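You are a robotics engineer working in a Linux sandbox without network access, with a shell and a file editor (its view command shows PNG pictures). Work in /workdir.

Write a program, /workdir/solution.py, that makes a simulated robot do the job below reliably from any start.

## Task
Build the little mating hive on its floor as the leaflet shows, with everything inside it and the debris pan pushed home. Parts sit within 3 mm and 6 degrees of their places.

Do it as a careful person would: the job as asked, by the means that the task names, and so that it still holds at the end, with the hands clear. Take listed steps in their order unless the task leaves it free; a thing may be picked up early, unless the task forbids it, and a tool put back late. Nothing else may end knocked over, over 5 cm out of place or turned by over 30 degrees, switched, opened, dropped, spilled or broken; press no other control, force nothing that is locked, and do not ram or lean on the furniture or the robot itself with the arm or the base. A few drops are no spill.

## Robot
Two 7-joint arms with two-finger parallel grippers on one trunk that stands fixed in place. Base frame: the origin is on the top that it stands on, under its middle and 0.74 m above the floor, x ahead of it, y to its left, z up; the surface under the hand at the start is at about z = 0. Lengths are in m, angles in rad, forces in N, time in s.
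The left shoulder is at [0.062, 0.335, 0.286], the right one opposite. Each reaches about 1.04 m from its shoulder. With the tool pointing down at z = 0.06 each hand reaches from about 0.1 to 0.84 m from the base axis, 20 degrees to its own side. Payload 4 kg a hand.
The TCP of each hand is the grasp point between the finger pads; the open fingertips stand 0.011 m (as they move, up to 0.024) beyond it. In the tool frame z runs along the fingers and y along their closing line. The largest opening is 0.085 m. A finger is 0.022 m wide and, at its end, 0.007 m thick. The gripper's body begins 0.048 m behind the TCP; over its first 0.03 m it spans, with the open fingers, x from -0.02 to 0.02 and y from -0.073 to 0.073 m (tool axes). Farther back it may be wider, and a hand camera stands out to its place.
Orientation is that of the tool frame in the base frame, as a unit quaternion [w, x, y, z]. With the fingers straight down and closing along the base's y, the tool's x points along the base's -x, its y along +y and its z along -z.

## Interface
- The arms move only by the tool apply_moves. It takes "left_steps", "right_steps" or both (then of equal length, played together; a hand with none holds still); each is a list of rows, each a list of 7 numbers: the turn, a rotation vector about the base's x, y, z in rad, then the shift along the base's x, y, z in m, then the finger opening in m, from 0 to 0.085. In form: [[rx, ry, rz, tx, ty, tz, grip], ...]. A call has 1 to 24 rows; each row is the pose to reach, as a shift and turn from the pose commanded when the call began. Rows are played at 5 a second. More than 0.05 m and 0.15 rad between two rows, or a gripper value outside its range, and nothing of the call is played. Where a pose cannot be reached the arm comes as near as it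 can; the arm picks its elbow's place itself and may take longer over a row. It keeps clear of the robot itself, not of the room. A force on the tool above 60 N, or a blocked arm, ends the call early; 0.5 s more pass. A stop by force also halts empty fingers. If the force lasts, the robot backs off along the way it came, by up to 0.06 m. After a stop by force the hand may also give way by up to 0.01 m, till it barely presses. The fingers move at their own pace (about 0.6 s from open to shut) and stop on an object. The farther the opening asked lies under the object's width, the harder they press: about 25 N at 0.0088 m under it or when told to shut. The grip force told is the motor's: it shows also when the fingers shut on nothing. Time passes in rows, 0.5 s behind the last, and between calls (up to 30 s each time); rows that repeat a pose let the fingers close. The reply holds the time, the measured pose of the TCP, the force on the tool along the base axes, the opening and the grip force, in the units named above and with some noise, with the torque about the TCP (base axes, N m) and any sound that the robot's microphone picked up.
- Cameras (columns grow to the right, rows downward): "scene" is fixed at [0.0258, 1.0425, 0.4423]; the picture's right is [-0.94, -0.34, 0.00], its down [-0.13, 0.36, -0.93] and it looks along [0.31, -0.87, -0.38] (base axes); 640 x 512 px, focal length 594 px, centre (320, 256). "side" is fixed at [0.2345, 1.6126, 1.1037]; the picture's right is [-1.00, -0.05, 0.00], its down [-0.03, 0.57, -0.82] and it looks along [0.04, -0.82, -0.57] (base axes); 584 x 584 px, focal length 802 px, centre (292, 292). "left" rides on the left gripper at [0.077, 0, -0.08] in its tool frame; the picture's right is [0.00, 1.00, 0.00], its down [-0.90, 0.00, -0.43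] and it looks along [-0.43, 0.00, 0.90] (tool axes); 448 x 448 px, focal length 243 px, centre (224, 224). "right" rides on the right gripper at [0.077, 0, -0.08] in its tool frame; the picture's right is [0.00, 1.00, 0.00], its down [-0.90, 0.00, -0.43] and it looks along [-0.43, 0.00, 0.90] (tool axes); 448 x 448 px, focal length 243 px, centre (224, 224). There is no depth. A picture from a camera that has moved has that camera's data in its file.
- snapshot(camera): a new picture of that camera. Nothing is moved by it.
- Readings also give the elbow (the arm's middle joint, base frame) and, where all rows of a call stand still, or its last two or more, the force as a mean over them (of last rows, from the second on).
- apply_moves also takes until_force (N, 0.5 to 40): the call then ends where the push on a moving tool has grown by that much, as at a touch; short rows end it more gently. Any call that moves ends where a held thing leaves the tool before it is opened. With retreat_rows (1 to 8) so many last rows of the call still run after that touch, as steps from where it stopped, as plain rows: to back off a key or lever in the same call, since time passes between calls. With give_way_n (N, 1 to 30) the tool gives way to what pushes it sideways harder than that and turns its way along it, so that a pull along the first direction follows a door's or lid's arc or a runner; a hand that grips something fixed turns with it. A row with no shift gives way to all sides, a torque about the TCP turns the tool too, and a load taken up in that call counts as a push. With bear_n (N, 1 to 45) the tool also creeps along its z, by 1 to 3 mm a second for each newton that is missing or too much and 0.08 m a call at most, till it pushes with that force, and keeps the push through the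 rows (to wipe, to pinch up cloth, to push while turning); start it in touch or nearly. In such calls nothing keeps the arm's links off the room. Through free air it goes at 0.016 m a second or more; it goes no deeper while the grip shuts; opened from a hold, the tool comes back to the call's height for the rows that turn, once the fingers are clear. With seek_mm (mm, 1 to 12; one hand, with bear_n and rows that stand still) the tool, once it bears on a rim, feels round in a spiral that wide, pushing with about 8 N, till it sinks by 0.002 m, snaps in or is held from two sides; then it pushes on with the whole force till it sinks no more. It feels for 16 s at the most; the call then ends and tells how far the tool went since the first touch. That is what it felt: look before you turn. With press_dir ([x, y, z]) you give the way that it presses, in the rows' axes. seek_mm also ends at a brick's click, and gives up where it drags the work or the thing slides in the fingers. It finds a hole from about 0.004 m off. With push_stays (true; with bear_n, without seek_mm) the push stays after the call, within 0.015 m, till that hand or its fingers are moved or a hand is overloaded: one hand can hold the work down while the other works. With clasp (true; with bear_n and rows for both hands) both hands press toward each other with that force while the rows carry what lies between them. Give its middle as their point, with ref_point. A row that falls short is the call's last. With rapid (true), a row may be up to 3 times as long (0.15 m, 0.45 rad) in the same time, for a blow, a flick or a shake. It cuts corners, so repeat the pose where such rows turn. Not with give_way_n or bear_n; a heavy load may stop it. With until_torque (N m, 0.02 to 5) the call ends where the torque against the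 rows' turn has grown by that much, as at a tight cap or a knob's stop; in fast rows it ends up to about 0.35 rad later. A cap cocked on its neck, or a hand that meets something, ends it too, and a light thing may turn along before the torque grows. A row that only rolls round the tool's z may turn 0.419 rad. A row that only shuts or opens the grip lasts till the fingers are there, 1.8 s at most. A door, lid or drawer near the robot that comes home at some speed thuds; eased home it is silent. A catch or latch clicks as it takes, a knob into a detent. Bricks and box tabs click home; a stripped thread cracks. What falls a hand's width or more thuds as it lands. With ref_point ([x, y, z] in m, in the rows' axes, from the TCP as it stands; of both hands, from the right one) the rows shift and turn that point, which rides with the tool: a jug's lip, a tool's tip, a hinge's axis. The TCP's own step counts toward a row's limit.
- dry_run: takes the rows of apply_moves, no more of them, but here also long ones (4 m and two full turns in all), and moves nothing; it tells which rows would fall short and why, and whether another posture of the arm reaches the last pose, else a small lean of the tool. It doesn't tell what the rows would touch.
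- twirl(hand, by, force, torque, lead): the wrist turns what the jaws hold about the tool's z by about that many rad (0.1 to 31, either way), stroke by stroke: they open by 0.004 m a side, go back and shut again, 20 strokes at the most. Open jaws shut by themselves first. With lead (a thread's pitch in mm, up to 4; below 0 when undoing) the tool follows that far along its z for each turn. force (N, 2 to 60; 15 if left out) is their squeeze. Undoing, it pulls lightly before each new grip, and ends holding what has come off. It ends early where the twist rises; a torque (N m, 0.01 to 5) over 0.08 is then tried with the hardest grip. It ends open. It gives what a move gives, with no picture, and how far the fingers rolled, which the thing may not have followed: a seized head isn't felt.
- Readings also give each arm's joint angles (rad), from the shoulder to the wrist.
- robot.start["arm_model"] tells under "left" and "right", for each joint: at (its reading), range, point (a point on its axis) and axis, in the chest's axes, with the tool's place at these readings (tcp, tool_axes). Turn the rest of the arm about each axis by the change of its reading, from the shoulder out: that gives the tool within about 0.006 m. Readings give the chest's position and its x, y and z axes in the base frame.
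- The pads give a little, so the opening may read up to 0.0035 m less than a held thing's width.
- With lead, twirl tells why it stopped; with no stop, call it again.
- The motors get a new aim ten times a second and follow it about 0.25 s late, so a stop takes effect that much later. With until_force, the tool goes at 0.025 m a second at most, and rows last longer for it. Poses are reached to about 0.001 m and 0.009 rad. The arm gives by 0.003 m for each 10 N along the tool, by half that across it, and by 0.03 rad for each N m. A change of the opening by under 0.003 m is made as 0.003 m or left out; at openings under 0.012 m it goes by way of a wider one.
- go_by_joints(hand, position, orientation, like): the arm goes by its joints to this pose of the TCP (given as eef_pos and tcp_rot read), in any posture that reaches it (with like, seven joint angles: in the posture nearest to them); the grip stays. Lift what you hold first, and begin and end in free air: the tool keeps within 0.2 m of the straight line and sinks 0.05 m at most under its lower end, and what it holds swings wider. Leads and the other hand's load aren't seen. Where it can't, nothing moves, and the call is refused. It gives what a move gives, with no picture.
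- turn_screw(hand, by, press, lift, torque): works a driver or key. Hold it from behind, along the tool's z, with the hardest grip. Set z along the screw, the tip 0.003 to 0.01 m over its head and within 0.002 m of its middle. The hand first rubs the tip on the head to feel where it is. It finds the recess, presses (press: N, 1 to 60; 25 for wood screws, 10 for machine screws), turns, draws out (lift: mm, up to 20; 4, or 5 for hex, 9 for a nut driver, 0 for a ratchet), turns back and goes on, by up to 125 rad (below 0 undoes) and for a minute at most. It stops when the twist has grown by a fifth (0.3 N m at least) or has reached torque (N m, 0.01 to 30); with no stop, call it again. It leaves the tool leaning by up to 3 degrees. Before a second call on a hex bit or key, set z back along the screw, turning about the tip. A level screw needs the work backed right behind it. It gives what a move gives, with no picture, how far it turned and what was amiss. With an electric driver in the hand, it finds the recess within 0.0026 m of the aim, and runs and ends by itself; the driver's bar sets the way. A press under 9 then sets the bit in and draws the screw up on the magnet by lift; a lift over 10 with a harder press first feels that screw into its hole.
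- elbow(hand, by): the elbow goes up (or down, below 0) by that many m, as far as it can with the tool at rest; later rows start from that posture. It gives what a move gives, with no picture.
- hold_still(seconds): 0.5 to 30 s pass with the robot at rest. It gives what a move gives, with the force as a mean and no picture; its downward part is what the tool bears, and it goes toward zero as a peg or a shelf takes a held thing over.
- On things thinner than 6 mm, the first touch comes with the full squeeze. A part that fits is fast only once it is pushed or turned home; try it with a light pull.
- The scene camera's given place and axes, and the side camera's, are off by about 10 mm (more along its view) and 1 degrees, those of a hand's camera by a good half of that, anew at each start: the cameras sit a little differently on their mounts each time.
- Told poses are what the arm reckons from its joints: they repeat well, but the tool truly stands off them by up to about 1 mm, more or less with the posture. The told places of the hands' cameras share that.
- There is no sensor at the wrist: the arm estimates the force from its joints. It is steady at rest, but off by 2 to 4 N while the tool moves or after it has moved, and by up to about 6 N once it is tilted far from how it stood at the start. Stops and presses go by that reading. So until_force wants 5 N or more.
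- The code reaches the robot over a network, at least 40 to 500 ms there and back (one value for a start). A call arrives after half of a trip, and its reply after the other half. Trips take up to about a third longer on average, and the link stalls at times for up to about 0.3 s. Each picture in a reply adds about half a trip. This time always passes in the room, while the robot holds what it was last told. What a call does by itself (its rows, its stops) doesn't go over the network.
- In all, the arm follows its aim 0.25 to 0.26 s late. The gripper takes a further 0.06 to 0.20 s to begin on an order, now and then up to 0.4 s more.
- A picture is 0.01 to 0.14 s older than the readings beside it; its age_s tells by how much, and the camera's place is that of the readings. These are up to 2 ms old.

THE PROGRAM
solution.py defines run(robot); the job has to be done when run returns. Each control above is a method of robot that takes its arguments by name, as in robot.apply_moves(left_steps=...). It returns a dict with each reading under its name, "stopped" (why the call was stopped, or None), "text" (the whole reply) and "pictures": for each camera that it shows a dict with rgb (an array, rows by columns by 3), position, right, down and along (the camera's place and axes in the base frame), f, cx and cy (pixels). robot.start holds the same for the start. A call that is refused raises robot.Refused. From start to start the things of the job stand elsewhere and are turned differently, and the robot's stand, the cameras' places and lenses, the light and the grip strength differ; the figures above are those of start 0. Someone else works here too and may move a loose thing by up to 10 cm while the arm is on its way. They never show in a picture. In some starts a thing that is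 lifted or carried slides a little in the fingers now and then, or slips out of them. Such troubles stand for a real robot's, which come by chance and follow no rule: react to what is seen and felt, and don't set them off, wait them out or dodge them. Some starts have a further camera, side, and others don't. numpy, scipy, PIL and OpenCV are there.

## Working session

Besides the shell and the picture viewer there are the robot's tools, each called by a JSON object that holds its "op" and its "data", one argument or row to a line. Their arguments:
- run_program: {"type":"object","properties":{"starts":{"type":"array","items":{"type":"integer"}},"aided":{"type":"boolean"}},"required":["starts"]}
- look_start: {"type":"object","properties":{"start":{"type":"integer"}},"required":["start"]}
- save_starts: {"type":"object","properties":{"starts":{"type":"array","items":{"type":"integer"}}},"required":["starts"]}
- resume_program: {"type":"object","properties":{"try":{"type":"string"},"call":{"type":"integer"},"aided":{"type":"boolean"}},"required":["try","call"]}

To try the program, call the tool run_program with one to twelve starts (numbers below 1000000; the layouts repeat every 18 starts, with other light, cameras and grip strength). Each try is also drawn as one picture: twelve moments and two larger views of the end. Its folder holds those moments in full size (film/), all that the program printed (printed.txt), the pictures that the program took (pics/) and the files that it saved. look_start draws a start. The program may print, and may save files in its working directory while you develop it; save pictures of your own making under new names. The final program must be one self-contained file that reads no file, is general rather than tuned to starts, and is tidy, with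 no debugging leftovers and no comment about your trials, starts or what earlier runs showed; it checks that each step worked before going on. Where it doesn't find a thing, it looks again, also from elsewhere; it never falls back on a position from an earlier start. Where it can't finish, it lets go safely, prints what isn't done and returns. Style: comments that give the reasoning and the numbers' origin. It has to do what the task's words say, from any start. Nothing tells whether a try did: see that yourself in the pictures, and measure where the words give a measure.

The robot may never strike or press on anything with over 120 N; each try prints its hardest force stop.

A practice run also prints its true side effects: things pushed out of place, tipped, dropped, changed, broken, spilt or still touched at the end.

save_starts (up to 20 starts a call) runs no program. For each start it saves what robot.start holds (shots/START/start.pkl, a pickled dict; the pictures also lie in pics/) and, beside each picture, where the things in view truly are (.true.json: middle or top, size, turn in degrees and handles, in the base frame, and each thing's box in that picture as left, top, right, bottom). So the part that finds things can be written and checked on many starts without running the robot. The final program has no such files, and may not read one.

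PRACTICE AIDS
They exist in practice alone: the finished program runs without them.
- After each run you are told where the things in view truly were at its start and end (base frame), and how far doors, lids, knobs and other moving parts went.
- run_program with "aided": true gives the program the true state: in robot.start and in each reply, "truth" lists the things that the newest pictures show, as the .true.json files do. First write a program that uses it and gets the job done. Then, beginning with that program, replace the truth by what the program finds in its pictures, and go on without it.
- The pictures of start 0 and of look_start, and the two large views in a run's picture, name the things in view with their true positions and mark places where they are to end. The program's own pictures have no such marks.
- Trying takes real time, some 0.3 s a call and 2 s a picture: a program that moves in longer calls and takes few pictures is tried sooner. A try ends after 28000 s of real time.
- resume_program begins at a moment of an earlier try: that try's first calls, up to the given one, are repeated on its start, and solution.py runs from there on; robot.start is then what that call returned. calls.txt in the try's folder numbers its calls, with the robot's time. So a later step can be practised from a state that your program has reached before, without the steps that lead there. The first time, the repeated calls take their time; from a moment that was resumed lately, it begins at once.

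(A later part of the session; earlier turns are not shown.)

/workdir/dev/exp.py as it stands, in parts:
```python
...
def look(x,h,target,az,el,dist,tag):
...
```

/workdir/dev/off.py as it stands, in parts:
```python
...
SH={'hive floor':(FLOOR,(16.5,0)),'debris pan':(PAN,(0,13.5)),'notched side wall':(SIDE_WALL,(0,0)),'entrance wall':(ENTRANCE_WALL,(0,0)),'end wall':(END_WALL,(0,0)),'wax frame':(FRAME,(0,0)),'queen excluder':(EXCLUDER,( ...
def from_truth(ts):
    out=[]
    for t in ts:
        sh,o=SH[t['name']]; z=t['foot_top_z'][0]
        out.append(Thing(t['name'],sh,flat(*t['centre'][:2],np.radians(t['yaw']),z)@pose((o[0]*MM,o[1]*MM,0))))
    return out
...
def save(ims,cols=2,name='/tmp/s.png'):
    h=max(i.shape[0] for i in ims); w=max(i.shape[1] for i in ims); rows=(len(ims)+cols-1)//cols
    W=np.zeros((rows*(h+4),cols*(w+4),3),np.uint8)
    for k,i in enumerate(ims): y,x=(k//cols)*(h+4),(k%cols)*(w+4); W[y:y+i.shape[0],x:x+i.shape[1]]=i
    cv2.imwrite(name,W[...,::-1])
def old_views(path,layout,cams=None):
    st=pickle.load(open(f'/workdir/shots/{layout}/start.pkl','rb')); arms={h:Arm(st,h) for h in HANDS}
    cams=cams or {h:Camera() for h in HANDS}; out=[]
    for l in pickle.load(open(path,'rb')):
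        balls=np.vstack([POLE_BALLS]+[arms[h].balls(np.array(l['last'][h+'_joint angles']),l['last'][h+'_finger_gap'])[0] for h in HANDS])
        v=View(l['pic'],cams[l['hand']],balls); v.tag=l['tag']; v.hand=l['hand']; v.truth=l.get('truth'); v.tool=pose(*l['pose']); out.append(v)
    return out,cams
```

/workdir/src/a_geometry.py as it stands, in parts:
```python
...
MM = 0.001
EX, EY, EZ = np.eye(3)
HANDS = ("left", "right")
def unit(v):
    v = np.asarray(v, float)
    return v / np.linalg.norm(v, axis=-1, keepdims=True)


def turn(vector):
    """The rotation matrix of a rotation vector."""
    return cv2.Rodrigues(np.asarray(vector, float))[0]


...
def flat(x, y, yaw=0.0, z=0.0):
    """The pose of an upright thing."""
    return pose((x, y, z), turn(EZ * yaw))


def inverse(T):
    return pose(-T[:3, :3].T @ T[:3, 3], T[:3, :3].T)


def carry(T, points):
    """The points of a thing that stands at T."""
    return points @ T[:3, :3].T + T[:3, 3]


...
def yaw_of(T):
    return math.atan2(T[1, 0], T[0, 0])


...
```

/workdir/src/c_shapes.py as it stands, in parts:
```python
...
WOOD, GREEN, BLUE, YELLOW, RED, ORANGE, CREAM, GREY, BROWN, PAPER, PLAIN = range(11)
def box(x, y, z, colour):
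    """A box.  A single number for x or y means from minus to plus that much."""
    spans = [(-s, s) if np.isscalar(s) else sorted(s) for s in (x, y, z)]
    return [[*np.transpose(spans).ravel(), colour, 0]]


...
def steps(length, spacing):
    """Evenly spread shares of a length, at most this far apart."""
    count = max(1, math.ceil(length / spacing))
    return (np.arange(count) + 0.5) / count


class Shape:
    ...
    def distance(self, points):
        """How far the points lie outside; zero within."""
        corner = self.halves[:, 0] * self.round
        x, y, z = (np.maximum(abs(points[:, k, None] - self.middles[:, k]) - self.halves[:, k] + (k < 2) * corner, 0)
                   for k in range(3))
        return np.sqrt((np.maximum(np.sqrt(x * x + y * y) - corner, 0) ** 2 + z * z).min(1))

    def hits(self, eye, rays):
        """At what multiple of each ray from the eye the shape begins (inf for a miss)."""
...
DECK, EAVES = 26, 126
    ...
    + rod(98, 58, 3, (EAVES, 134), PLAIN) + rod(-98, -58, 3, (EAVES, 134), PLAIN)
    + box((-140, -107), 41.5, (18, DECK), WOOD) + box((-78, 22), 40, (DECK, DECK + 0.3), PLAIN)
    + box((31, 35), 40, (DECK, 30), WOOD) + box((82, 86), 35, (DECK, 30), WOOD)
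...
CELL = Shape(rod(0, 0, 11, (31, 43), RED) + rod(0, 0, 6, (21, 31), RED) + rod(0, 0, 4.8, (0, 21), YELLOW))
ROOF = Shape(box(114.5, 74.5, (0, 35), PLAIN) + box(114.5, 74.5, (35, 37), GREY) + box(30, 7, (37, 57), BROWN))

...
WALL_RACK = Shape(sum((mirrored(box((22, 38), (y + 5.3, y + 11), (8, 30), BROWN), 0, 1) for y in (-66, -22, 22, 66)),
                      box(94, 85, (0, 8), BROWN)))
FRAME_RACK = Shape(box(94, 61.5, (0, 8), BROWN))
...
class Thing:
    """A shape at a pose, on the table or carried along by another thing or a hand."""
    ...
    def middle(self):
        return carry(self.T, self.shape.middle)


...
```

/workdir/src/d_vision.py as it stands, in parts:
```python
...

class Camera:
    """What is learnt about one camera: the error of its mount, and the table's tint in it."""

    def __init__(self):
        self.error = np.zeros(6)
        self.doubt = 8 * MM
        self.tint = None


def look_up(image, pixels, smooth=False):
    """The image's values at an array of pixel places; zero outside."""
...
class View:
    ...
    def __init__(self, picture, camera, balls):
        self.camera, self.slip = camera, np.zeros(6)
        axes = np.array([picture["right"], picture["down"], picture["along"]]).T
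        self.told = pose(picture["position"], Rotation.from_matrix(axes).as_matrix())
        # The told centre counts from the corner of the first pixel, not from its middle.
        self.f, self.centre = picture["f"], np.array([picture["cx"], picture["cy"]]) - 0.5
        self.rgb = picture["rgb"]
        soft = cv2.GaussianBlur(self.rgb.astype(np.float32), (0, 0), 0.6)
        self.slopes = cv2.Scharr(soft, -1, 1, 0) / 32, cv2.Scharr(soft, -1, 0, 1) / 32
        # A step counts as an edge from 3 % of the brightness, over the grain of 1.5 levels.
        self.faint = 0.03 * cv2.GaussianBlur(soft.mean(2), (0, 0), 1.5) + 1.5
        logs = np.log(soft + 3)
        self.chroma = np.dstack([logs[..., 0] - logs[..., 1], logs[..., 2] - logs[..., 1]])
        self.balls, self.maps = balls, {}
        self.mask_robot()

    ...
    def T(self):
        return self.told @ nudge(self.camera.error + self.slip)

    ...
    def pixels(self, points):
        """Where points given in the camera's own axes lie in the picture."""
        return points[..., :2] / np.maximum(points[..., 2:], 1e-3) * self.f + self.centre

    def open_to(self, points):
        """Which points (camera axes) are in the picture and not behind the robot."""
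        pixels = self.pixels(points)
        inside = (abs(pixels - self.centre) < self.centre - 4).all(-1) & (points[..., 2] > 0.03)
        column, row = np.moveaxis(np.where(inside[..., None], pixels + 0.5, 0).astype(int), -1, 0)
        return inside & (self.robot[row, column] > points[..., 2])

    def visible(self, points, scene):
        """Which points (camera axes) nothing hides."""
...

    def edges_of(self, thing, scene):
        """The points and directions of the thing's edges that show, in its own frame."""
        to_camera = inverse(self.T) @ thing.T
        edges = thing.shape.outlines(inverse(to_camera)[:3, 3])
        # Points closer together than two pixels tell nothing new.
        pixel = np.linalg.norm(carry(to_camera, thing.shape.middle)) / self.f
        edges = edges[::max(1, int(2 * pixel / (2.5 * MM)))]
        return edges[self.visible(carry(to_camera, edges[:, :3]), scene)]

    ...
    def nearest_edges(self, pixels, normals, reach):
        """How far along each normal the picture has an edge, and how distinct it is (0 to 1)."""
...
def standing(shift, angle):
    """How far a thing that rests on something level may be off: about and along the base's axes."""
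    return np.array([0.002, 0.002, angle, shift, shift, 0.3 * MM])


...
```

View /tmp/s.png

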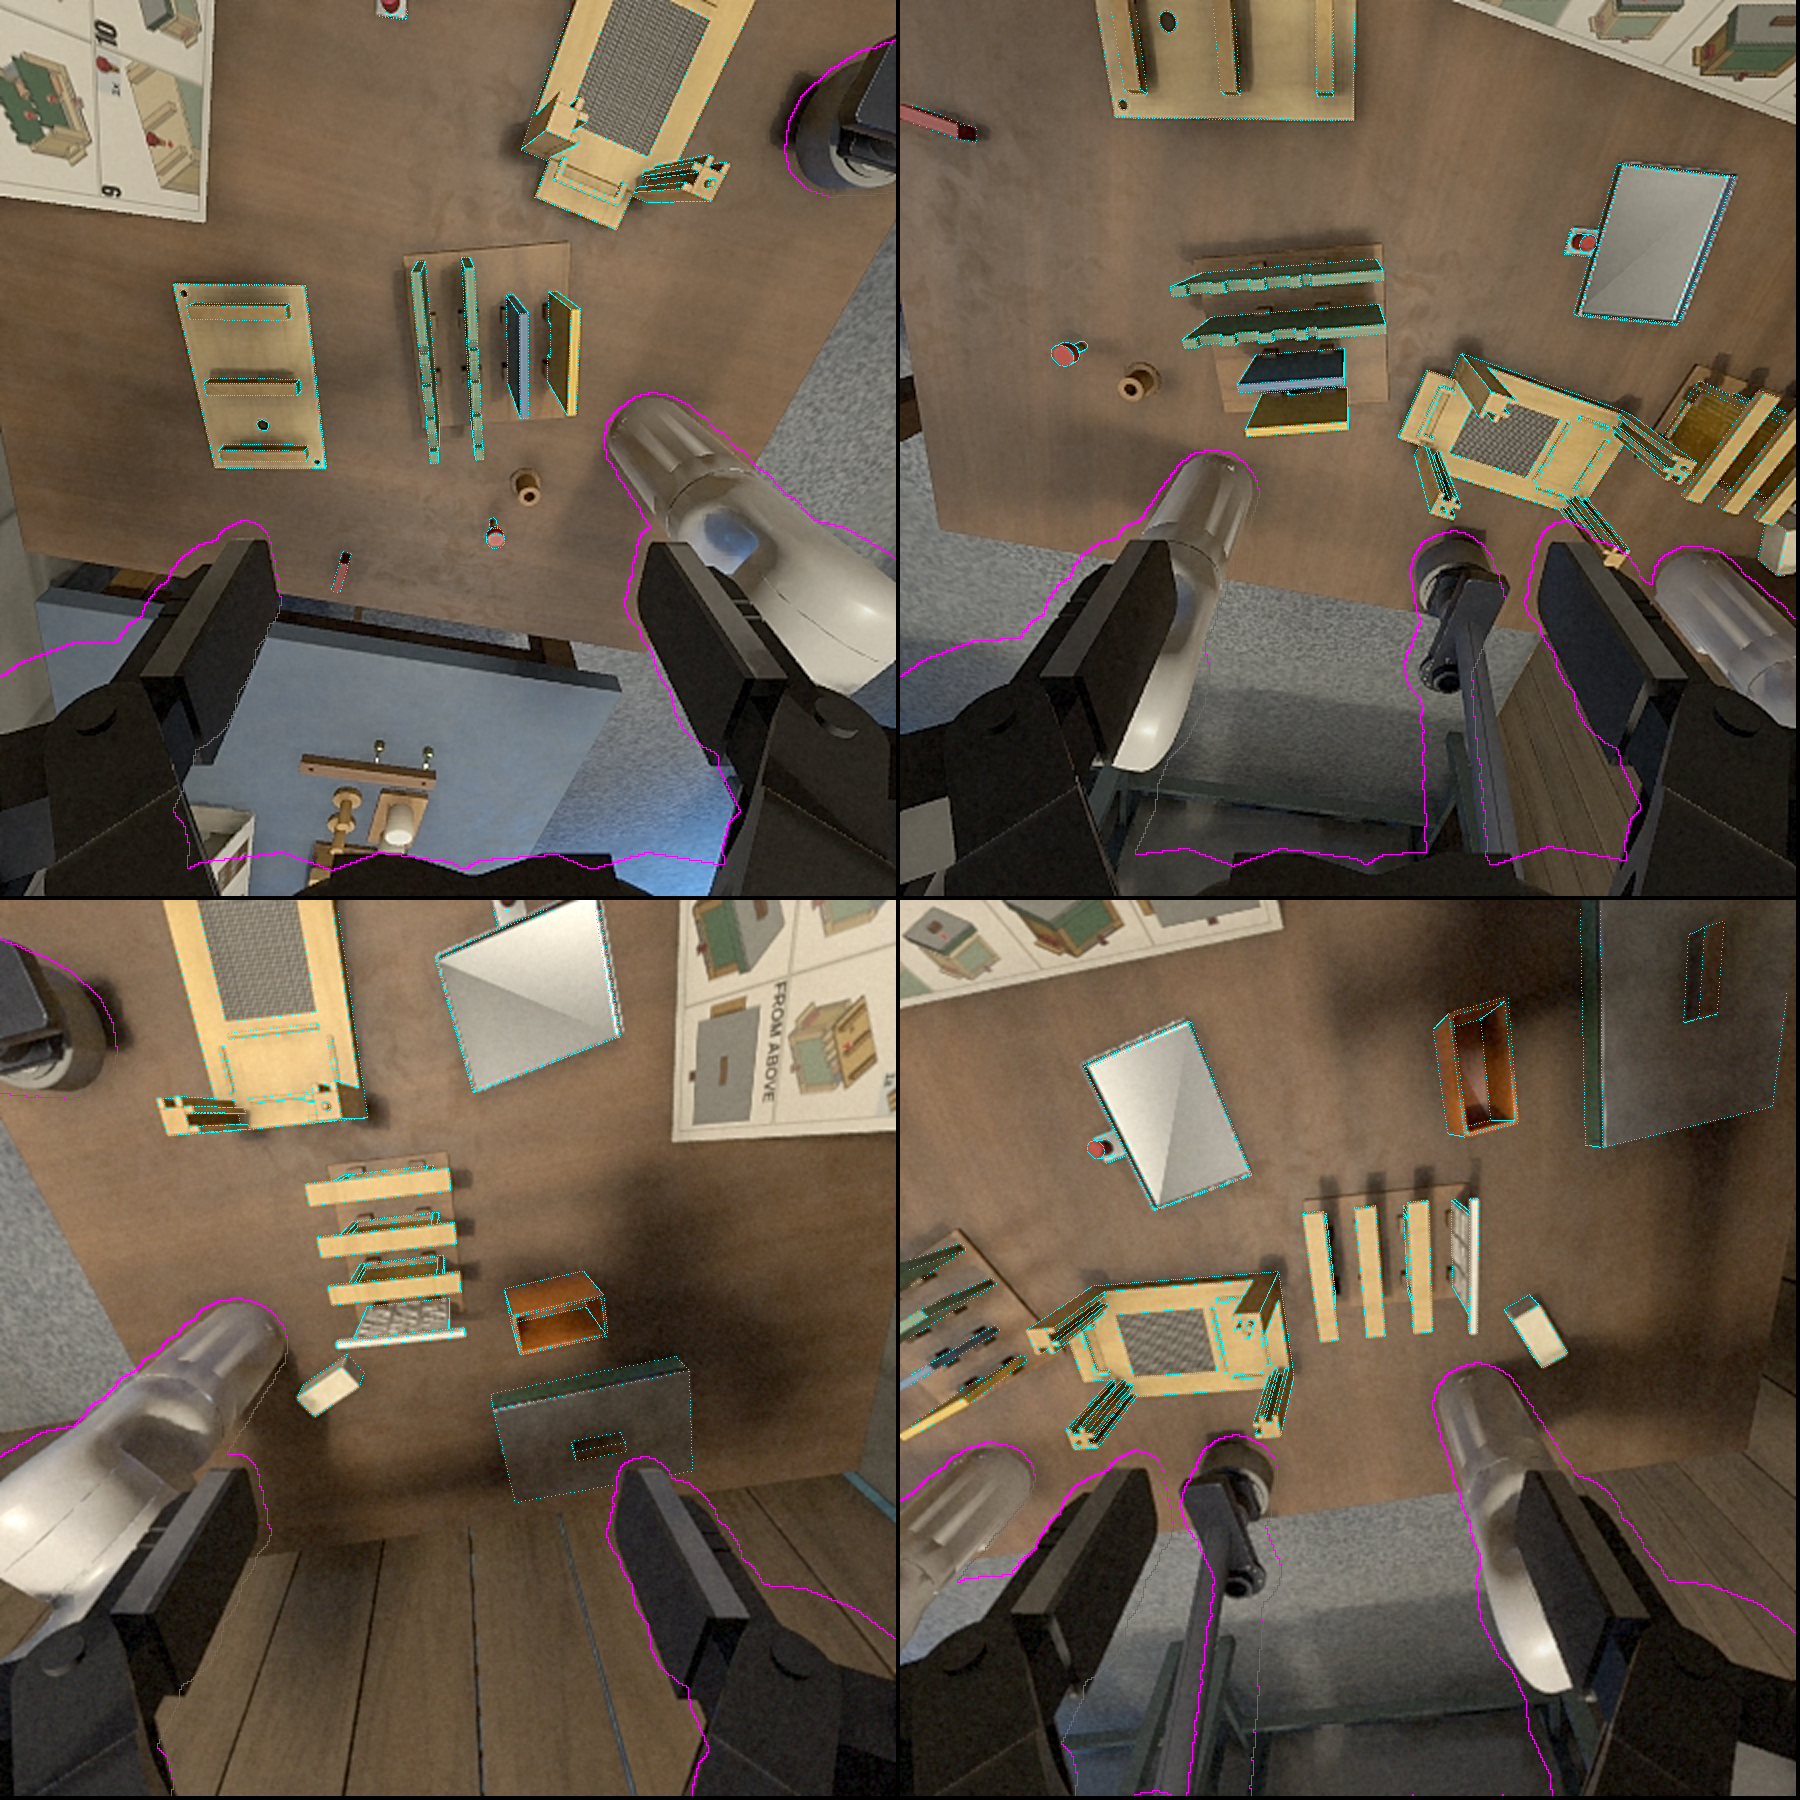

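```bash
cd /workdir && cat > /tmp/t2.py <<'E'
exec(open('/workdir/dev/off.py').read())
D=[]
for S in range(18,27):
    V,cams=old_views(f'/workdir/runs/009_start{S}/log.pkl',S-18); sc=from_truth(true_things(S-18))
    fit(V,sc,{x:standing(2*MM,0.02) for x in sc},(8,6,5,4,3,2,1.5,1.5),True)
    print(S,[(c.error*1000).round(1).tolist() for c in cams.values()],np.abs([v.slip for v in V]).max(0)*1000)
    G=np.stack(np.meshgrid(np.arange(.1,.55,.01),np.arange(-.35,.35,.01),[0]),-1).reshape(-1,3)
    for h in HANDS:
        vs=[v for v in V if v.hand==h]; ch=[];lu=[]
        for v in vs:
            P=carry(inverse(v.T),G); ok=v.open_to(P); ch.append(look_up(v.chroma,v.pixels(P[ok]))); v.lum=np.log(cv2.GaussianBlur(v.rgb.astype(np.float32),(0,0),.6)[...,1]+3); lu.append(look_up(v.lum,v.pixels(P[ok])))
        tint=np.median(np.vstack(ch),0); L=np.median(np.concatenate(lu)); print('   ',h,tint,np.exp(L),[np.median(c,0).round(2).tolist() for c in ch])
        for v,c,l in zip(vs,ch,lu):
            D+=[np.c_[np.full(len(c),S),np.full(len(c),-1),np.full(len(c),-1),np.ones(len(c)),c-tint,l-L][::4]]
            for k,t in enumerate(sc):
                M=inverse(v.T)@t.T; sk=t.shape.skin; P=carry(M,sk[:,:3]); N=sk[:,3:6]@M[:3,:3].T
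                ok=(-(unit(P)*N).sum(1)>0.25)&(P[:,2]<0.8); ok[ok]=v.visible(P[ok],sc)
                if ok.sum()<3: continue
                px=v.pixels(P[ok]); D.append(np.c_[np.full(ok.sum(),S),np.full(ok.sum(),list(SH).index(t.name)),sk[ok,6],sk[ok,5],look_up(v.chroma,px)-tint,look_up(v.lum,px)-L])
D=np.vstack(D); np.save('/tmp/D.npy',D)
names=list(SH)+['table']
for k in range(-1,13):
    for c in np.unique(D[D[:,1]==k,2]):
        for top in (1,0):
            d=D[(D[:,1]==k)&(D[:,2]==c)&((D[:,3]>.5)==top)]
            if len(d)>30: print(f'{names[k]:18s}',int(c),'top ' if top else 'side',*[np.percentile(d[:,j],[10,50,90]).round(2) for j in (4,5,6)])
E
python3 /tmp/t2.py
```

```text
18 [[-8.0, 5.5, -5.4, -2.1, 1.5, 2.0], [-4.1, -0.7, -6.9, 2.5, -4.9, 0.9]] [2.1858 2.7527 5.0322 1.6899 0.6212 1.4947]
    left [ 0.2535 -0.3672] 73.98297 [[0.25999999046325684, -0.3700000047683716], [0.23999999463558197, -0.33000001311302185], [0.25, -0.3700000047683716], [0.25999999046325684, -0.38999998569488525]]
    right [ 0.2631 -0.3424] 87.78007 [[0.2800000011920929, -0.3700000047683716], [0.25999999046325684, -0.3499999940395355], [0.25999999046325684, -0.33000001311302185], [0.25999999046325684, -0.3400000035762787]]
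19 [[7.5, -5.2, 6.9, -3.0, -1.2, -3.8], [-4.3, 4.4, 3.3, -0.8, 3.6, -4.0]] [3.0758 8.671  8.0512 1.8968 0.3375 1.8128]
    left [ 0.3039 -0.3636] 85.42237 [[0.3199999928474426, -0.3799999952316284], [0.2800000011920929, -0.3100000023841858], [0.30000001192092896, -0.36000001430511475], [0.3199999928474426, -0.38999998569488525]]
    right [ 0.2951 -0.3533] 78.15183 [[0.30000001192092896, -0.3700000047683716], [0.30000001192092896, -0.3700000047683716], [0.28999999165534973, -0.3400000035762787], [0.28999999165534973, -0.3499999940395355]]
20 [[7.7, 0.7, 0.2, -2.6, 4.7, 4.6], [0.2, -5.9, 9.5, -1.7, -0.6, 0.2]] [2.8561 3.1021 1.5049 0.3073 0.3841 0.5317]
    left [ 0.2328 -0.279 ] 84.16064 [[0.23999999463558197, -0.2800000011920929], [0.20999999344348907, -0.23999999463558197], [0.23000000417232513, -0.28999999165534973], [0.25, -0.30000001192092896]]
    right [ 0.2936 -0.3061] 92.39277 [[0.3100000023841858, -0.3199999928474426], [0.30000001192092896, -0.3100000023841858], [0.28999999165534973, -0.30000001192092896], [0.28999999165534973, -0.30000001192092896]]
21 [[-0.1, -4.8, -1.8, 0.9, -6.5, -1.4], [-2.8, -12.4, 9.1, -3.1, 0.9, -6.0]] [3.1423 3.5812 1.9161 0.6371 0.4146 0.5597]
    left [ 0.2515 -0.2896] 108.271484 [[0.25, -0.28999999165534973], [0.25, -0.28999999165534973], [0.25, -0.28999999165534973], [0.25999999046325684, -0.28999999165534973]]
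    right [ 0.214 -0.262] 103.680145 [[0.2199999988079071, -0.25999999046325684], [0.20999999344348907, -0.23999999463558197], [0.2199999988079071, -0.27000001072883606], [0.20999999344348907, -0.27000001072883606]]
22 [[-0.4, 11.5, 5.3, 1.1, 0.5, -0.7], [0.0, 2.5, -2.2, -4.1, -1.9, -9.3]] [1.1653 1.1928 0.9492 0.4553 0.2292 0.8619]
    left [ 0.2946 -0.3639] 81.05309 [[0.28999999165534973, -0.3499999940395355], [0.27000001072883606, -0.33000001311302185], [0.3100000023841858, -0.38999998569488525], [0.30000001192092896, -0.3700000047683716]]
    right [ 0.2898 -0.3121] 91.007454 [[0.2800000011920929, -0.30000001192092896], [0.28999999165534973, -0.3100000023841858], [0.30000001192092896, -0.3400000035762787], [0.28999999165534973, -0.3100000023841858]]
23 [[-0.7, -4.1, -3.1, -0.1, 2.8, -1.0], [1.7, -4.8, -6.7, 4.4, 3.1, -2.4]] [1.5601 1.5273 1.4091 0.1839 0.4955 0.4226]
    left [ 0.2305 -0.2636] 116.42319 [[0.23000000417232513, -0.25999999046325684], [0.23000000417232513, -0.25], [0.2199999988079071, -0.25999999046325684], [0.23999999463558197, -0.2800000011920929]]
    right [ 0.2194 -0.2483] 97.65137 [[0.23000000417232513, -0.27000001072883606], [0.2199999988079071, -0.25], [0.20999999344348907, -0.23000000417232513], [0.2199999988079071, -0.23999999463558197]]
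24 [[5.8, 8.6, 6.9, -6.9, 0.5, 6.7], [5.7, -3.6, 3.0, -7.4, 1.6, 0.4]] [2.4432 1.4463 6.331  0.5788 0.482  2.5209]
    left [ 0.3512 -0.3755] 93.57971 [[0.36000001430511475, -0.3799999952316284], [0.33000001311302185, -0.33000001311302185], [0.36000001430511475, -0.38999998569488525], [0.36000001430511475, -0.38999998569488525]]
    right [ 0.2737 -0.2775] 105.73262 [[0.28999999165534973, -0.28999999165534973], [0.27000001072883606, -0.2800000011920929], [0.27000001072883606, -0.27000001072883606], [0.27000001072883606, -0.27000001072883606]]
25 [[9.6, -4.6, -2.1, -3.4, -2.2, 8.9], [0.7, -7.8, 6.4, -1.5, -4.1, -2.2]] [2.046  2.4175 1.5627 0.4125 0.4683 0.6517]
    left [ 0.217  -0.3025] 87.667885 [[0.20999999344348907, -0.28999999165534973], [0.2199999988079071, -0.30000001192092896], [0.2199999988079071, -0.3199999928474426], [0.20999999344348907, -0.30000001192092896]]
    right [ 0.1874 -0.2048] 99.94732 [[0.18000000715255737, -0.20000000298023224], [0.10000000149011612, -0.1599999964237213], [0.1899999976158142, -0.23000000417232513], [0.1899999976158142, -0.2199999988079071]]
26 [[1.4, 0.6, -1.5, 3.4, -5.7, -6.0], [3.6, 4.8, 3.1, 2.7, 0.2, -3.4]] [0.9452 1.8411 1.5437 0.8758 0.5365 1.2703]
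    left [ 0.2392 -0.3014] 97.28059 [[0.23999999463558197, -0.3100000023841858], [0.23000000417232513, -0.28999999165534973], [0.23999999463558197, -0.3100000023841858], [0.23999999463558197, -0.3100000023841858]]
    right [ 0.2076 -0.276 ] 89.980865 [[0.20999999344348907, -0.28999999165534973], [0.20000000298023224, -0.27000001072883606], [0.20000000298023224, -0.27000001072883606], [0.20999999344348907, -0.2800000011920929]]
table              -1 top  [-0.19 -0.    0.07] [-0.19 -0.    0.15] [-0.54 -0.    0.61]
hive floor         0 top  [-0.09 -0.04  0.  ] [-0.24 -0.17 -0.09] [0.46 0.67 0.8 ]
hive floor         0 side [0.01 0.11 0.25] [-0.81 -0.4  -0.2 ] [-0.91 -0.38  0.2 ]
hive floor         10 top  [-0.19 -0.17 -0.12] [0.08 0.16 0.2 ] [-0.02  0.13  0.25]
hive floor         10 side [0.02 0.07 0.14] [-0.62 -0.39 -0.26] [-0.12  0.2   0.43]
debris pan         4 top  [0.18 0.58 0.89] [0.06 0.17 0.24] [-0.63 -0.31  0.15]
debris pan         4 side [-0.14  0.37  1.02] [-0.    0.16  0.24] [-1.42 -0.61  0.24]
debris pan         7 top  [-0.24 -0.22 -0.17] [0.19 0.24 0.28] [-0.14  0.4   0.87]
debris pan         7 side [-0.23 -0.16  0.01] [0.   0.18 0.28] [-0.63 -0.2   0.37]
notched side wall  1 top  [-0.47 -0.42 -0.34] [0.01 0.06 0.09] [-0.02  0.47  0.64]
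notched side wall  1 side [-0.52 -0.35 -0.12] [-0.41 -0.19 -0.01] [-1.28 -0.78 -0.18]
entrance wall      3 top  [-0.21 -0.07 -0.02] [-0.47 -0.36 -0.21] [0.42 0.75 0.88]
entrance wall      3 side [-0.03  0.07  0.13] [-1.02 -0.56 -0.12] [-1.09 -0.85 -0.12]
end wall           2 top  [-0.46 -0.41 -0.3 ] [0.4  0.45 0.5 ] [-0.04  0.42  0.56]
end wall           2 side [-0.59 -0.38 -0.11] [-0.01  0.24  0.47] [-1.49 -1.22 -0.38]
wax frame          0 top  [-0.11 -0.04  0.02] [-0.27 -0.17 -0.08] [-0.15  0.65  0.78]
wax frame          0 side [-0.    0.08  0.25] [-0.73 -0.37 -0.19] [-1.08 -0.34  0.21]
wax frame          10 side [0.08 0.16 0.36] [-1.42 -0.93 -0.5 ] [-1.21 -0.58 -0.11]
queen excluder     7 top  [-0.26 -0.2  -0.14] [0.15 0.21 0.26] [0.04 0.77 0.95]
queen excluder     7 side [-0.22 -0.17 -0.13] [0.13 0.2  0.28] [-0.02  0.36  0.68]
queen excluder     10 side [-0.19 -0.14  0.  ] [-0.08  0.14  0.23] [-0.81 -0.05  0.32]
feeder             5 top  [0.1  0.31 0.64] [-0.6  -0.23  0.08] [-1.53 -0.02  0.37]
feeder             5 side [0.37 0.5  0.82] [-1.3  -0.81 -0.37] [-1.73 -0.64 -0.11]
bee candy          6 top  [-0.27 -0.18 -0.15] [0.05 0.09 0.15] [0.58 0.84 0.96]
bee candy          6 side [-0.16 -0.09  0.05] [-0.22  0.04  0.14] [-0.63 -0.03  0.36]
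crown board        0 top  [-0.12 -0.07 -0.02] [-0.18 -0.08 -0.  ] [0.32 0.63 0.81]
crown board        0 side [-0.05  0.04  0.12] [-0.52 -0.3  -0.08] [-0.35  0.11  0.38]
queen cell         3 side [0.01 0.11 0.36] [-0.39 -0.12  0.05] [-0.96 -0.53 -0.2 ]
queen cell         4 top  [0.28 0.59 0.87] [0.08 0.18 0.26] [-0.61 -0.23  0.15]
queen cell         4 side [0.32 0.67 1.08] [-0.32 -0.02  0.14] [-1.44 -0.83 -0.38]
entrance block     4 top  [0.28 0.46 0.66] [0.15 0.22 0.27] [-0.47 -0.07  0.09]
entrance block     4 side [0.17 0.8  1.36] [-0.15  0.01  0.17] [-2.24 -1.23 -0.45]
hive roof          7 top  [-0.22 -0.17 -0.06] [0.03 0.18 0.23] [-0.94 -0.29  0.5 ]
hive roof          7 side [-0.24 -0.19 -0.1 ] [0.04 0.2  0.26] [-1.03 -0.29  0.31]
hive roof          8 top  [0.05 0.1  0.21] [-0.33 -0.19 -0.1 ] [-1.43 -0.05  0.12]
hive roof          8 side [-0.02  0.11  0.2 ] [-0.38 -0.2   0.02] [-1.74 -1.03 -0.41]
hive roof          10 side [-0.52 -0.37 -0.17] [-0.14 -0.01  0.14] [-1.15 -0.53 -0.26]
```

```bash
cd /workdir && python3 - <<'E'
p='/workdir/src/d_vision.py'; s=open(p).read()
s=s.replace('''        self.chroma = np.dstack([logs[..., 0] - logs[..., 1], logs[..., 2] - logs[..., 1]])
''','''        self.shades = np.dstack([logs[..., 0] - logs[..., 1], logs[..., 2] - logs[..., 1], logs[..., 1]])
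''')
s=s.replace('''class Camera:''','''# A shade is (log red/green, log blue/green, log green) less the table's, which takes
# out each camera's cast and exposure.  A colour runs from its lit to its shaded look.
SHADES = {WOOD: [(-0.05, -0.14, 0.65), (0.15, -0.55, -0.6)], GREEN: [(-0.42, 0.06, 0.5), (-0.42, -0.22, -1.0)],
          BLUE: [(-0.41, 0.45, 0.45), (-0.48, 0.32, -1.3)], YELLOW: [(-0.07, -0.38, 0.75), (0.10, -0.85, -0.9)],
          RED: [(0.38, 0.21, 0.1), (1.20, 0.05, -1.4)], ORANGE: [(0.28, -0.25, 0.3), (0.75, -1.10, -1.4)],
          CREAM: [(-0.18, 0.09, 0.9), (-0.12, 0.04, 0.4)], GREY: [(-0.21, 0.23, 0.9), (-0.18, 0.18, -1.1)],
          BROWN: [(0.08, -0.17, 0.3), (0.16, -0.32, -1.3)], PAPER: [(-0.20, 0.14, 0.9), (-0.19, 0.12, 0.1)]}
SHADE_SPREAD = np.array([0.07, 0.09, 0.5])


class Camera:''')
s=s.replace('''        self.tint = None
''','''        self.table = np.array([0.25, -0.30, 4.5])

    def learn_table(self, views):
        """Take the table's shade as the median of what lies at its height ahead of the robot."""
        ground = np.mgrid[0.1:0.55:0.01, -0.35:0.35:0.01, 0:1].reshape(3, -1).T
        shades = []
        for view in views:
            points = carry(inverse(view.T), ground)
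            shades.append(look_up(view.shades, view.pixels(points[view.open_to(points)])))
        self.table = np.median(np.vstack(shades), 0)
''')
s=s.replace('''    def edges_of(self''','''    def likeness(self, colour):
        """How like the colour each pixel is, from 0 to 1."""
        if colour not in self.maps:
            lit, shaded = np.array(SHADES[colour]) / SHADE_SPREAD
            offset, line = ((self.shades - self.camera.table) / SHADE_SPREAD - lit).astype(np.float32), np.float32(shaded - lit)
            share = (offset @ line / (line @ line)).clip(0, 1)
            # Strong colours scatter more, as their weakest channel is nearly dark.
            slack = 1 + (2 * share + 1) * (colour in (RED, ORANGE))
            self.maps[colour] = 1 / (1 + (((offset - share[..., None] * line) ** 2).sum(2) / (3 * slack ** 2)) ** 3)
        return self.maps[colour]

    def depths(self, scene):
        """How far off the robot or a known thing is in each pixel."""
        rays = np.dstack([(np.mgrid[1.5:448:4, 1.5:448:4].T - self.centre) / self.f, np.ones((112, 112))]).reshape(-1, 3)
        nearest = np.full(len(rays), 9.0)
        for thing in scene:
            local = inverse(thing.T) @ self.T
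            nearest = np.minimum(nearest, thing.shape.hits(local[:3, 3], rays @ local[:3, :3].T))
        nearest = cv2.erode(nearest.reshape(112, 112).astype(np.float32), np.ones((3, 3)))
        return np.minimum(self.robot, cv2.resize(nearest, self.robot.shape, interpolation=cv2.INTER_NEAREST))

    def edges_of(self''')
s+='''

def family(thing, scene):
    """The thing and what rides on it."""
    return [thing] + [other for other in scene if other.on is thing]


def support(views, scene, things):
    """How well the views bear out these things: the shares of their edges and of their
    colours that are there, and how many pixels of edge were in sight."""
    edge = colour = edge_count = colour_count = length = 0
    for view, thing in itertools.product(views, things):
        to_camera = inverse(view.T) @ thing.T
        # Near views show more, and count for more.
        weight = 1 / (carry(to_camera, thing.shape.middle) ** 2).sum()
        edges = view.edges_of(thing, scene)
        if len(edges):
            points = carry(to_camera, edges[:, :3])
            normals, usable = view.normals(points, edges[:, 3:] @ to_camera[:3, :3].T)
            offsets, strength = view.nearest_edges(view.pixels(points), normals, 1.5)
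            edge += weight * (usable * (strength > 0) * np.exp(-offsets ** 2 / 2)).sum()
            edge_count, length = edge_count + weight * usable.sum(), length + 2 * usable.sum()
        skin = thing.shape.skin[thing.shape.skin[:, 6] != PLAIN][::3]
        points = carry(to_camera, skin[:, :3])
        facing = -(unit(points) * (skin[:, 3:6] @ to_camera[:3, :3].T)).sum(1)
        shown = facing > 0.2
        shown[shown] = view.visible(points[shown], scene)
        for kind in np.unique(skin[shown, 6]):
            these = shown & (skin[:, 6] == kind)
            colour += weight * look_up(view.likeness(int(kind)), view.pixels(points[these])) @ facing[these]
        colour_count += weight * facing[shown].sum()
    return edge / max(edge_count, 1e-9), colour / max(colour_count, 1e-9), length


# ----------------------------------------------------------------------------
# Searching.  The pictures are laid onto level planes at the heights of a
# thing's upper faces, and its pattern of colours is slid and turned over them.
# ----------------------------------------------------------------------------
def pattern(things, cell):
    """Rows of x, y, height, colour and weight: points of the upper faces count for the
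    things, and their colour just beyond those faces counts against them."""
    skin = np.vstack([np.c_[carry(t.T, t.shape.skin[:, :3]), t.shape.skin[:, 3:6] @ t.T[2, :3], t.shape.skin[:, 6]] for t in things])

    def tops(points):
        eye = np.array([0, 0, 50.0])
        return np.min([t.shape.hits(carry(inverse(t.T), eye), (points - eye) @ t.T[:3, :3]) for t in things], 0)

    skin = skin[(skin[:, 3] > 0.45) & (skin[:, 4] != PLAIN)]
    skin = skin[tops(skin[:, :3]) > 1 - 1e-5]
    # Tall patterns are cut into few planes; only the points that lie on one are kept.
    pitch = max(cell, np.ptp(skin[:, 2]) / 5) if len(np.unique(skin[:, 2].round(3))) > 12 else MM
    planes = (skin[:, 2] / pitch).round() * pitch
    skin = np.c_[skin[:, :2], planes, skin[:, 4]][abs(planes - skin[:, 2]) < 1.5 * cell]
    rows, dice = [], np.random.default_rng(0)
    for height, colour in np.unique(skin[:, 2:], axis=0):
        group = skin[(skin[:, 2] == height) & (skin[:, 3] == colour)]
        count = min(len(group), 3 + int(1.5 * math.sqrt(len(group))))
        rows.append(np.c_[dice.permutation(group)[:count], np.ones(count)])
        around = dice.uniform(0, 2 * np.pi, 400)
        beyond = dice.choice(group, 400) + 3 * cell * np.c_[np.cos(around), np.sin(around), 0 * around, 0 * around]
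        beyond = beyond[np.min([t.shape.distance(carry(inverse(t.T), beyond[:, :3])) for t in things], 0) > 1.5 * cell]
        beyond = beyond[np.isinf(tops(beyond[:, :3])) | (height > 0.05)][:count]
        rows.append(np.c_[beyond, -np.ones(len(beyond))])
    rows = np.vstack(rows)
    rows[:, 4] /= np.where(rows[:, 4] > 0, (rows[:, 4] > 0).sum(), 1.3 * (rows[:, 4] < 0).sum())
    return rows


def likely_places(views, scene, things, within, count):
    """The planar motions that bring the things to where the views show their colours best.

    within(points) tells which places on the table may be tried.
    """
    reach = max(np.linalg.norm(t.middle()[:2]) + t.shape.radius for t in things)
    cell = np.clip(reach / 24, 2.5 * MM, 8 * MM)
    rows = pattern(things, cell)
    rim = int(np.linalg.norm(rows[:, :2], axis=1).max() / cell) + 2
    coarse = np.mgrid[-0.6:1.3:0.02, -1.2:1.2:0.02].reshape(2, -1).T
    coarse = coarse[within(coarse)]
    if len(coarse) == 0:
        return []
    low, high = coarse.min(0) - 0.02 - rim * cell, coarse.max(0) + 0.02 + rim * cell
    grid = np.mgrid[low[0]:high[0]:cell, low[1]:high[1]:cell].transpose(1, 2, 0)
    planes = {tuple(key): np.zeros((2, *grid.shape[:2]), np.float32) for key in rows[:, 2:4]}
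    for view in views:
        depths, from_base = view.depths(scene), inverse(view.T)
        level = (grid @ from_base[:3, :2].T + from_base[:3, 3]).astype(np.float32)
        for height in {key[0] for key in planes}:
            points = level + np.float32(height * from_base[:3, 2])
            pixels = view.pixels(points)
            weight = (points[..., 2] > 0.03) * (look_up(depths, pixels) > points[..., 2] + 0.003) / (points ** 2).sum(2)
            for (z, colour), sums in planes.items():
                if z == height:
                    sums += weight * look_up(view.likeness(int(colour)), pixels), weight
    planes = {key: cv2.GaussianBlur(sums[0] / (sums[1] + 0.1), (0, 0), 0.7) for key, sums in planes.items()}
    inner = grid[rim:-rim, rim:-rim]
    best, best_yaw = np.zeros((2, *inner.shape[:2]), np.float32)
    for yaw in 2 * np.pi * steps(2 * np.pi * rim, 2):
        total = np.zeros_like(best)
        for (i, j), row in zip((rows[:, :2] @ turn(EZ * yaw)[:2, :2].T / cell).round().astype(int) + rim, rows):
            cv2.scaleAdd(planes[row[2], row[3]][i:i + len(best), j:j + best.shape[1]], row[4], total, total)
        best_yaw[total > best] = yaw
        best = np.maximum(best, total)
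    best *= within(inner.reshape(-1, 2)).reshape(best.shape)
    peaks = np.argwhere((best == ndimage.maximum_filter(best, 7)) & (best > 0.12))
    peaks = sorted(map(tuple, peaks), key=lambda p: -best[p])[:count]
    return [flat(*inner[p], float(best_yaw[p])) for p in peaks if best[p] > 0.5 * best[peaks[0]]]
'''
open(p,'w').write(s)
p='/workdir/src/c_shapes.py'; s=open(p).read()
s=s.replace("(DECK, DECK + 0.3), PLAIN)","(DECK, DECK + 0.3), GREY)").replace("box(114.5, 74.5, (0, 35), PLAIN)","box(114.5, 74.5, (0, 35), GREEN)")
open(p,'w').write(s)
E
cat >> dev/off.py <<'E'
def groups():
    wr=Thing('wall rack',WALL_RACK,np.eye(4)); fr=Thing('frame rack',FRAME_RACK,np.eye(4))
    return wr,fr
E
cat > /tmp/t3.py <<'E'
exec(open('/workdir/dev/off.py').read())
for S in range(18):
    sc=from_truth(true_things(S)); n={t.name:t for t in sc}
    e=n['entrance wall']; x=n['queen excluder']
    print(S,[(t.name[:3],((inverse(e.T)@t.T)[:2,3]*1000).round().tolist(),round(np.degrees(yaw_of(inverse(e.T)@t.T)))) for t in sc if 'wall' in t.name and t is not e],[(((inverse(x.T)@t.T)[:2,3]*1000).round().tolist()) for t in sc if 'frame' in t.name])
E
python3 /tmp/t3.py | head -7
```

```text
0 [('not', [-0.0, 89.0], 0), ('not', [-0.0, 133.0], 0), ('end', [0.0, 45.0], 0)] [[-46.0, -0.0], [-92.0, -0.0], [-139.0, -0.0]]
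1 [('not', [-0.0, 88.0], 0), ('not', [-0.0, 132.0], 0), ('end', [-0.0, 44.0], 0)] [[-46.0, -1.0], [-93.0, -0.0], [-138.0, 0.0]]
2 [('not', [-0.0, 88.0], 0), ('not', [1.0, 131.0], 0), ('end', [-0.0, 44.0], 0)] [[-46.0, -0.0], [-92.0, -1.0], [-138.0, -1.0]]
3 [('not', [-0.0, 88.0], 0), ('not', [-1.0, 132.0], 0), ('end', [-0.0, 44.0], 0)] [[-45.0, 0.0], [-92.0, 0.0], [-138.0, 1.0]]
4 [('not', [0.0, 88.0], 0), ('not', [-0.0, 132.0], 0), ('end', [0.0, 44.0], 0)] [[-45.0, 0.0], [-91.0, 0.0], [-138.0, 0.0]]
5 [('not', [-1.0, 88.0], 0), ('not', [-1.0, 132.0], 0), ('end', [-1.0, 45.0], 0)] [[-46.0, 0.0], [-92.0, 0.0], [-138.0, 0.0]]
6 [('not', [0.0, 88.0], 0), ('not', [0.0, 132.0], 0), ('end', [0.0, 44.0], 0)] [[-46.0, 0.0], [-92.0, -1.0], [-138.0, -0.0]]
```

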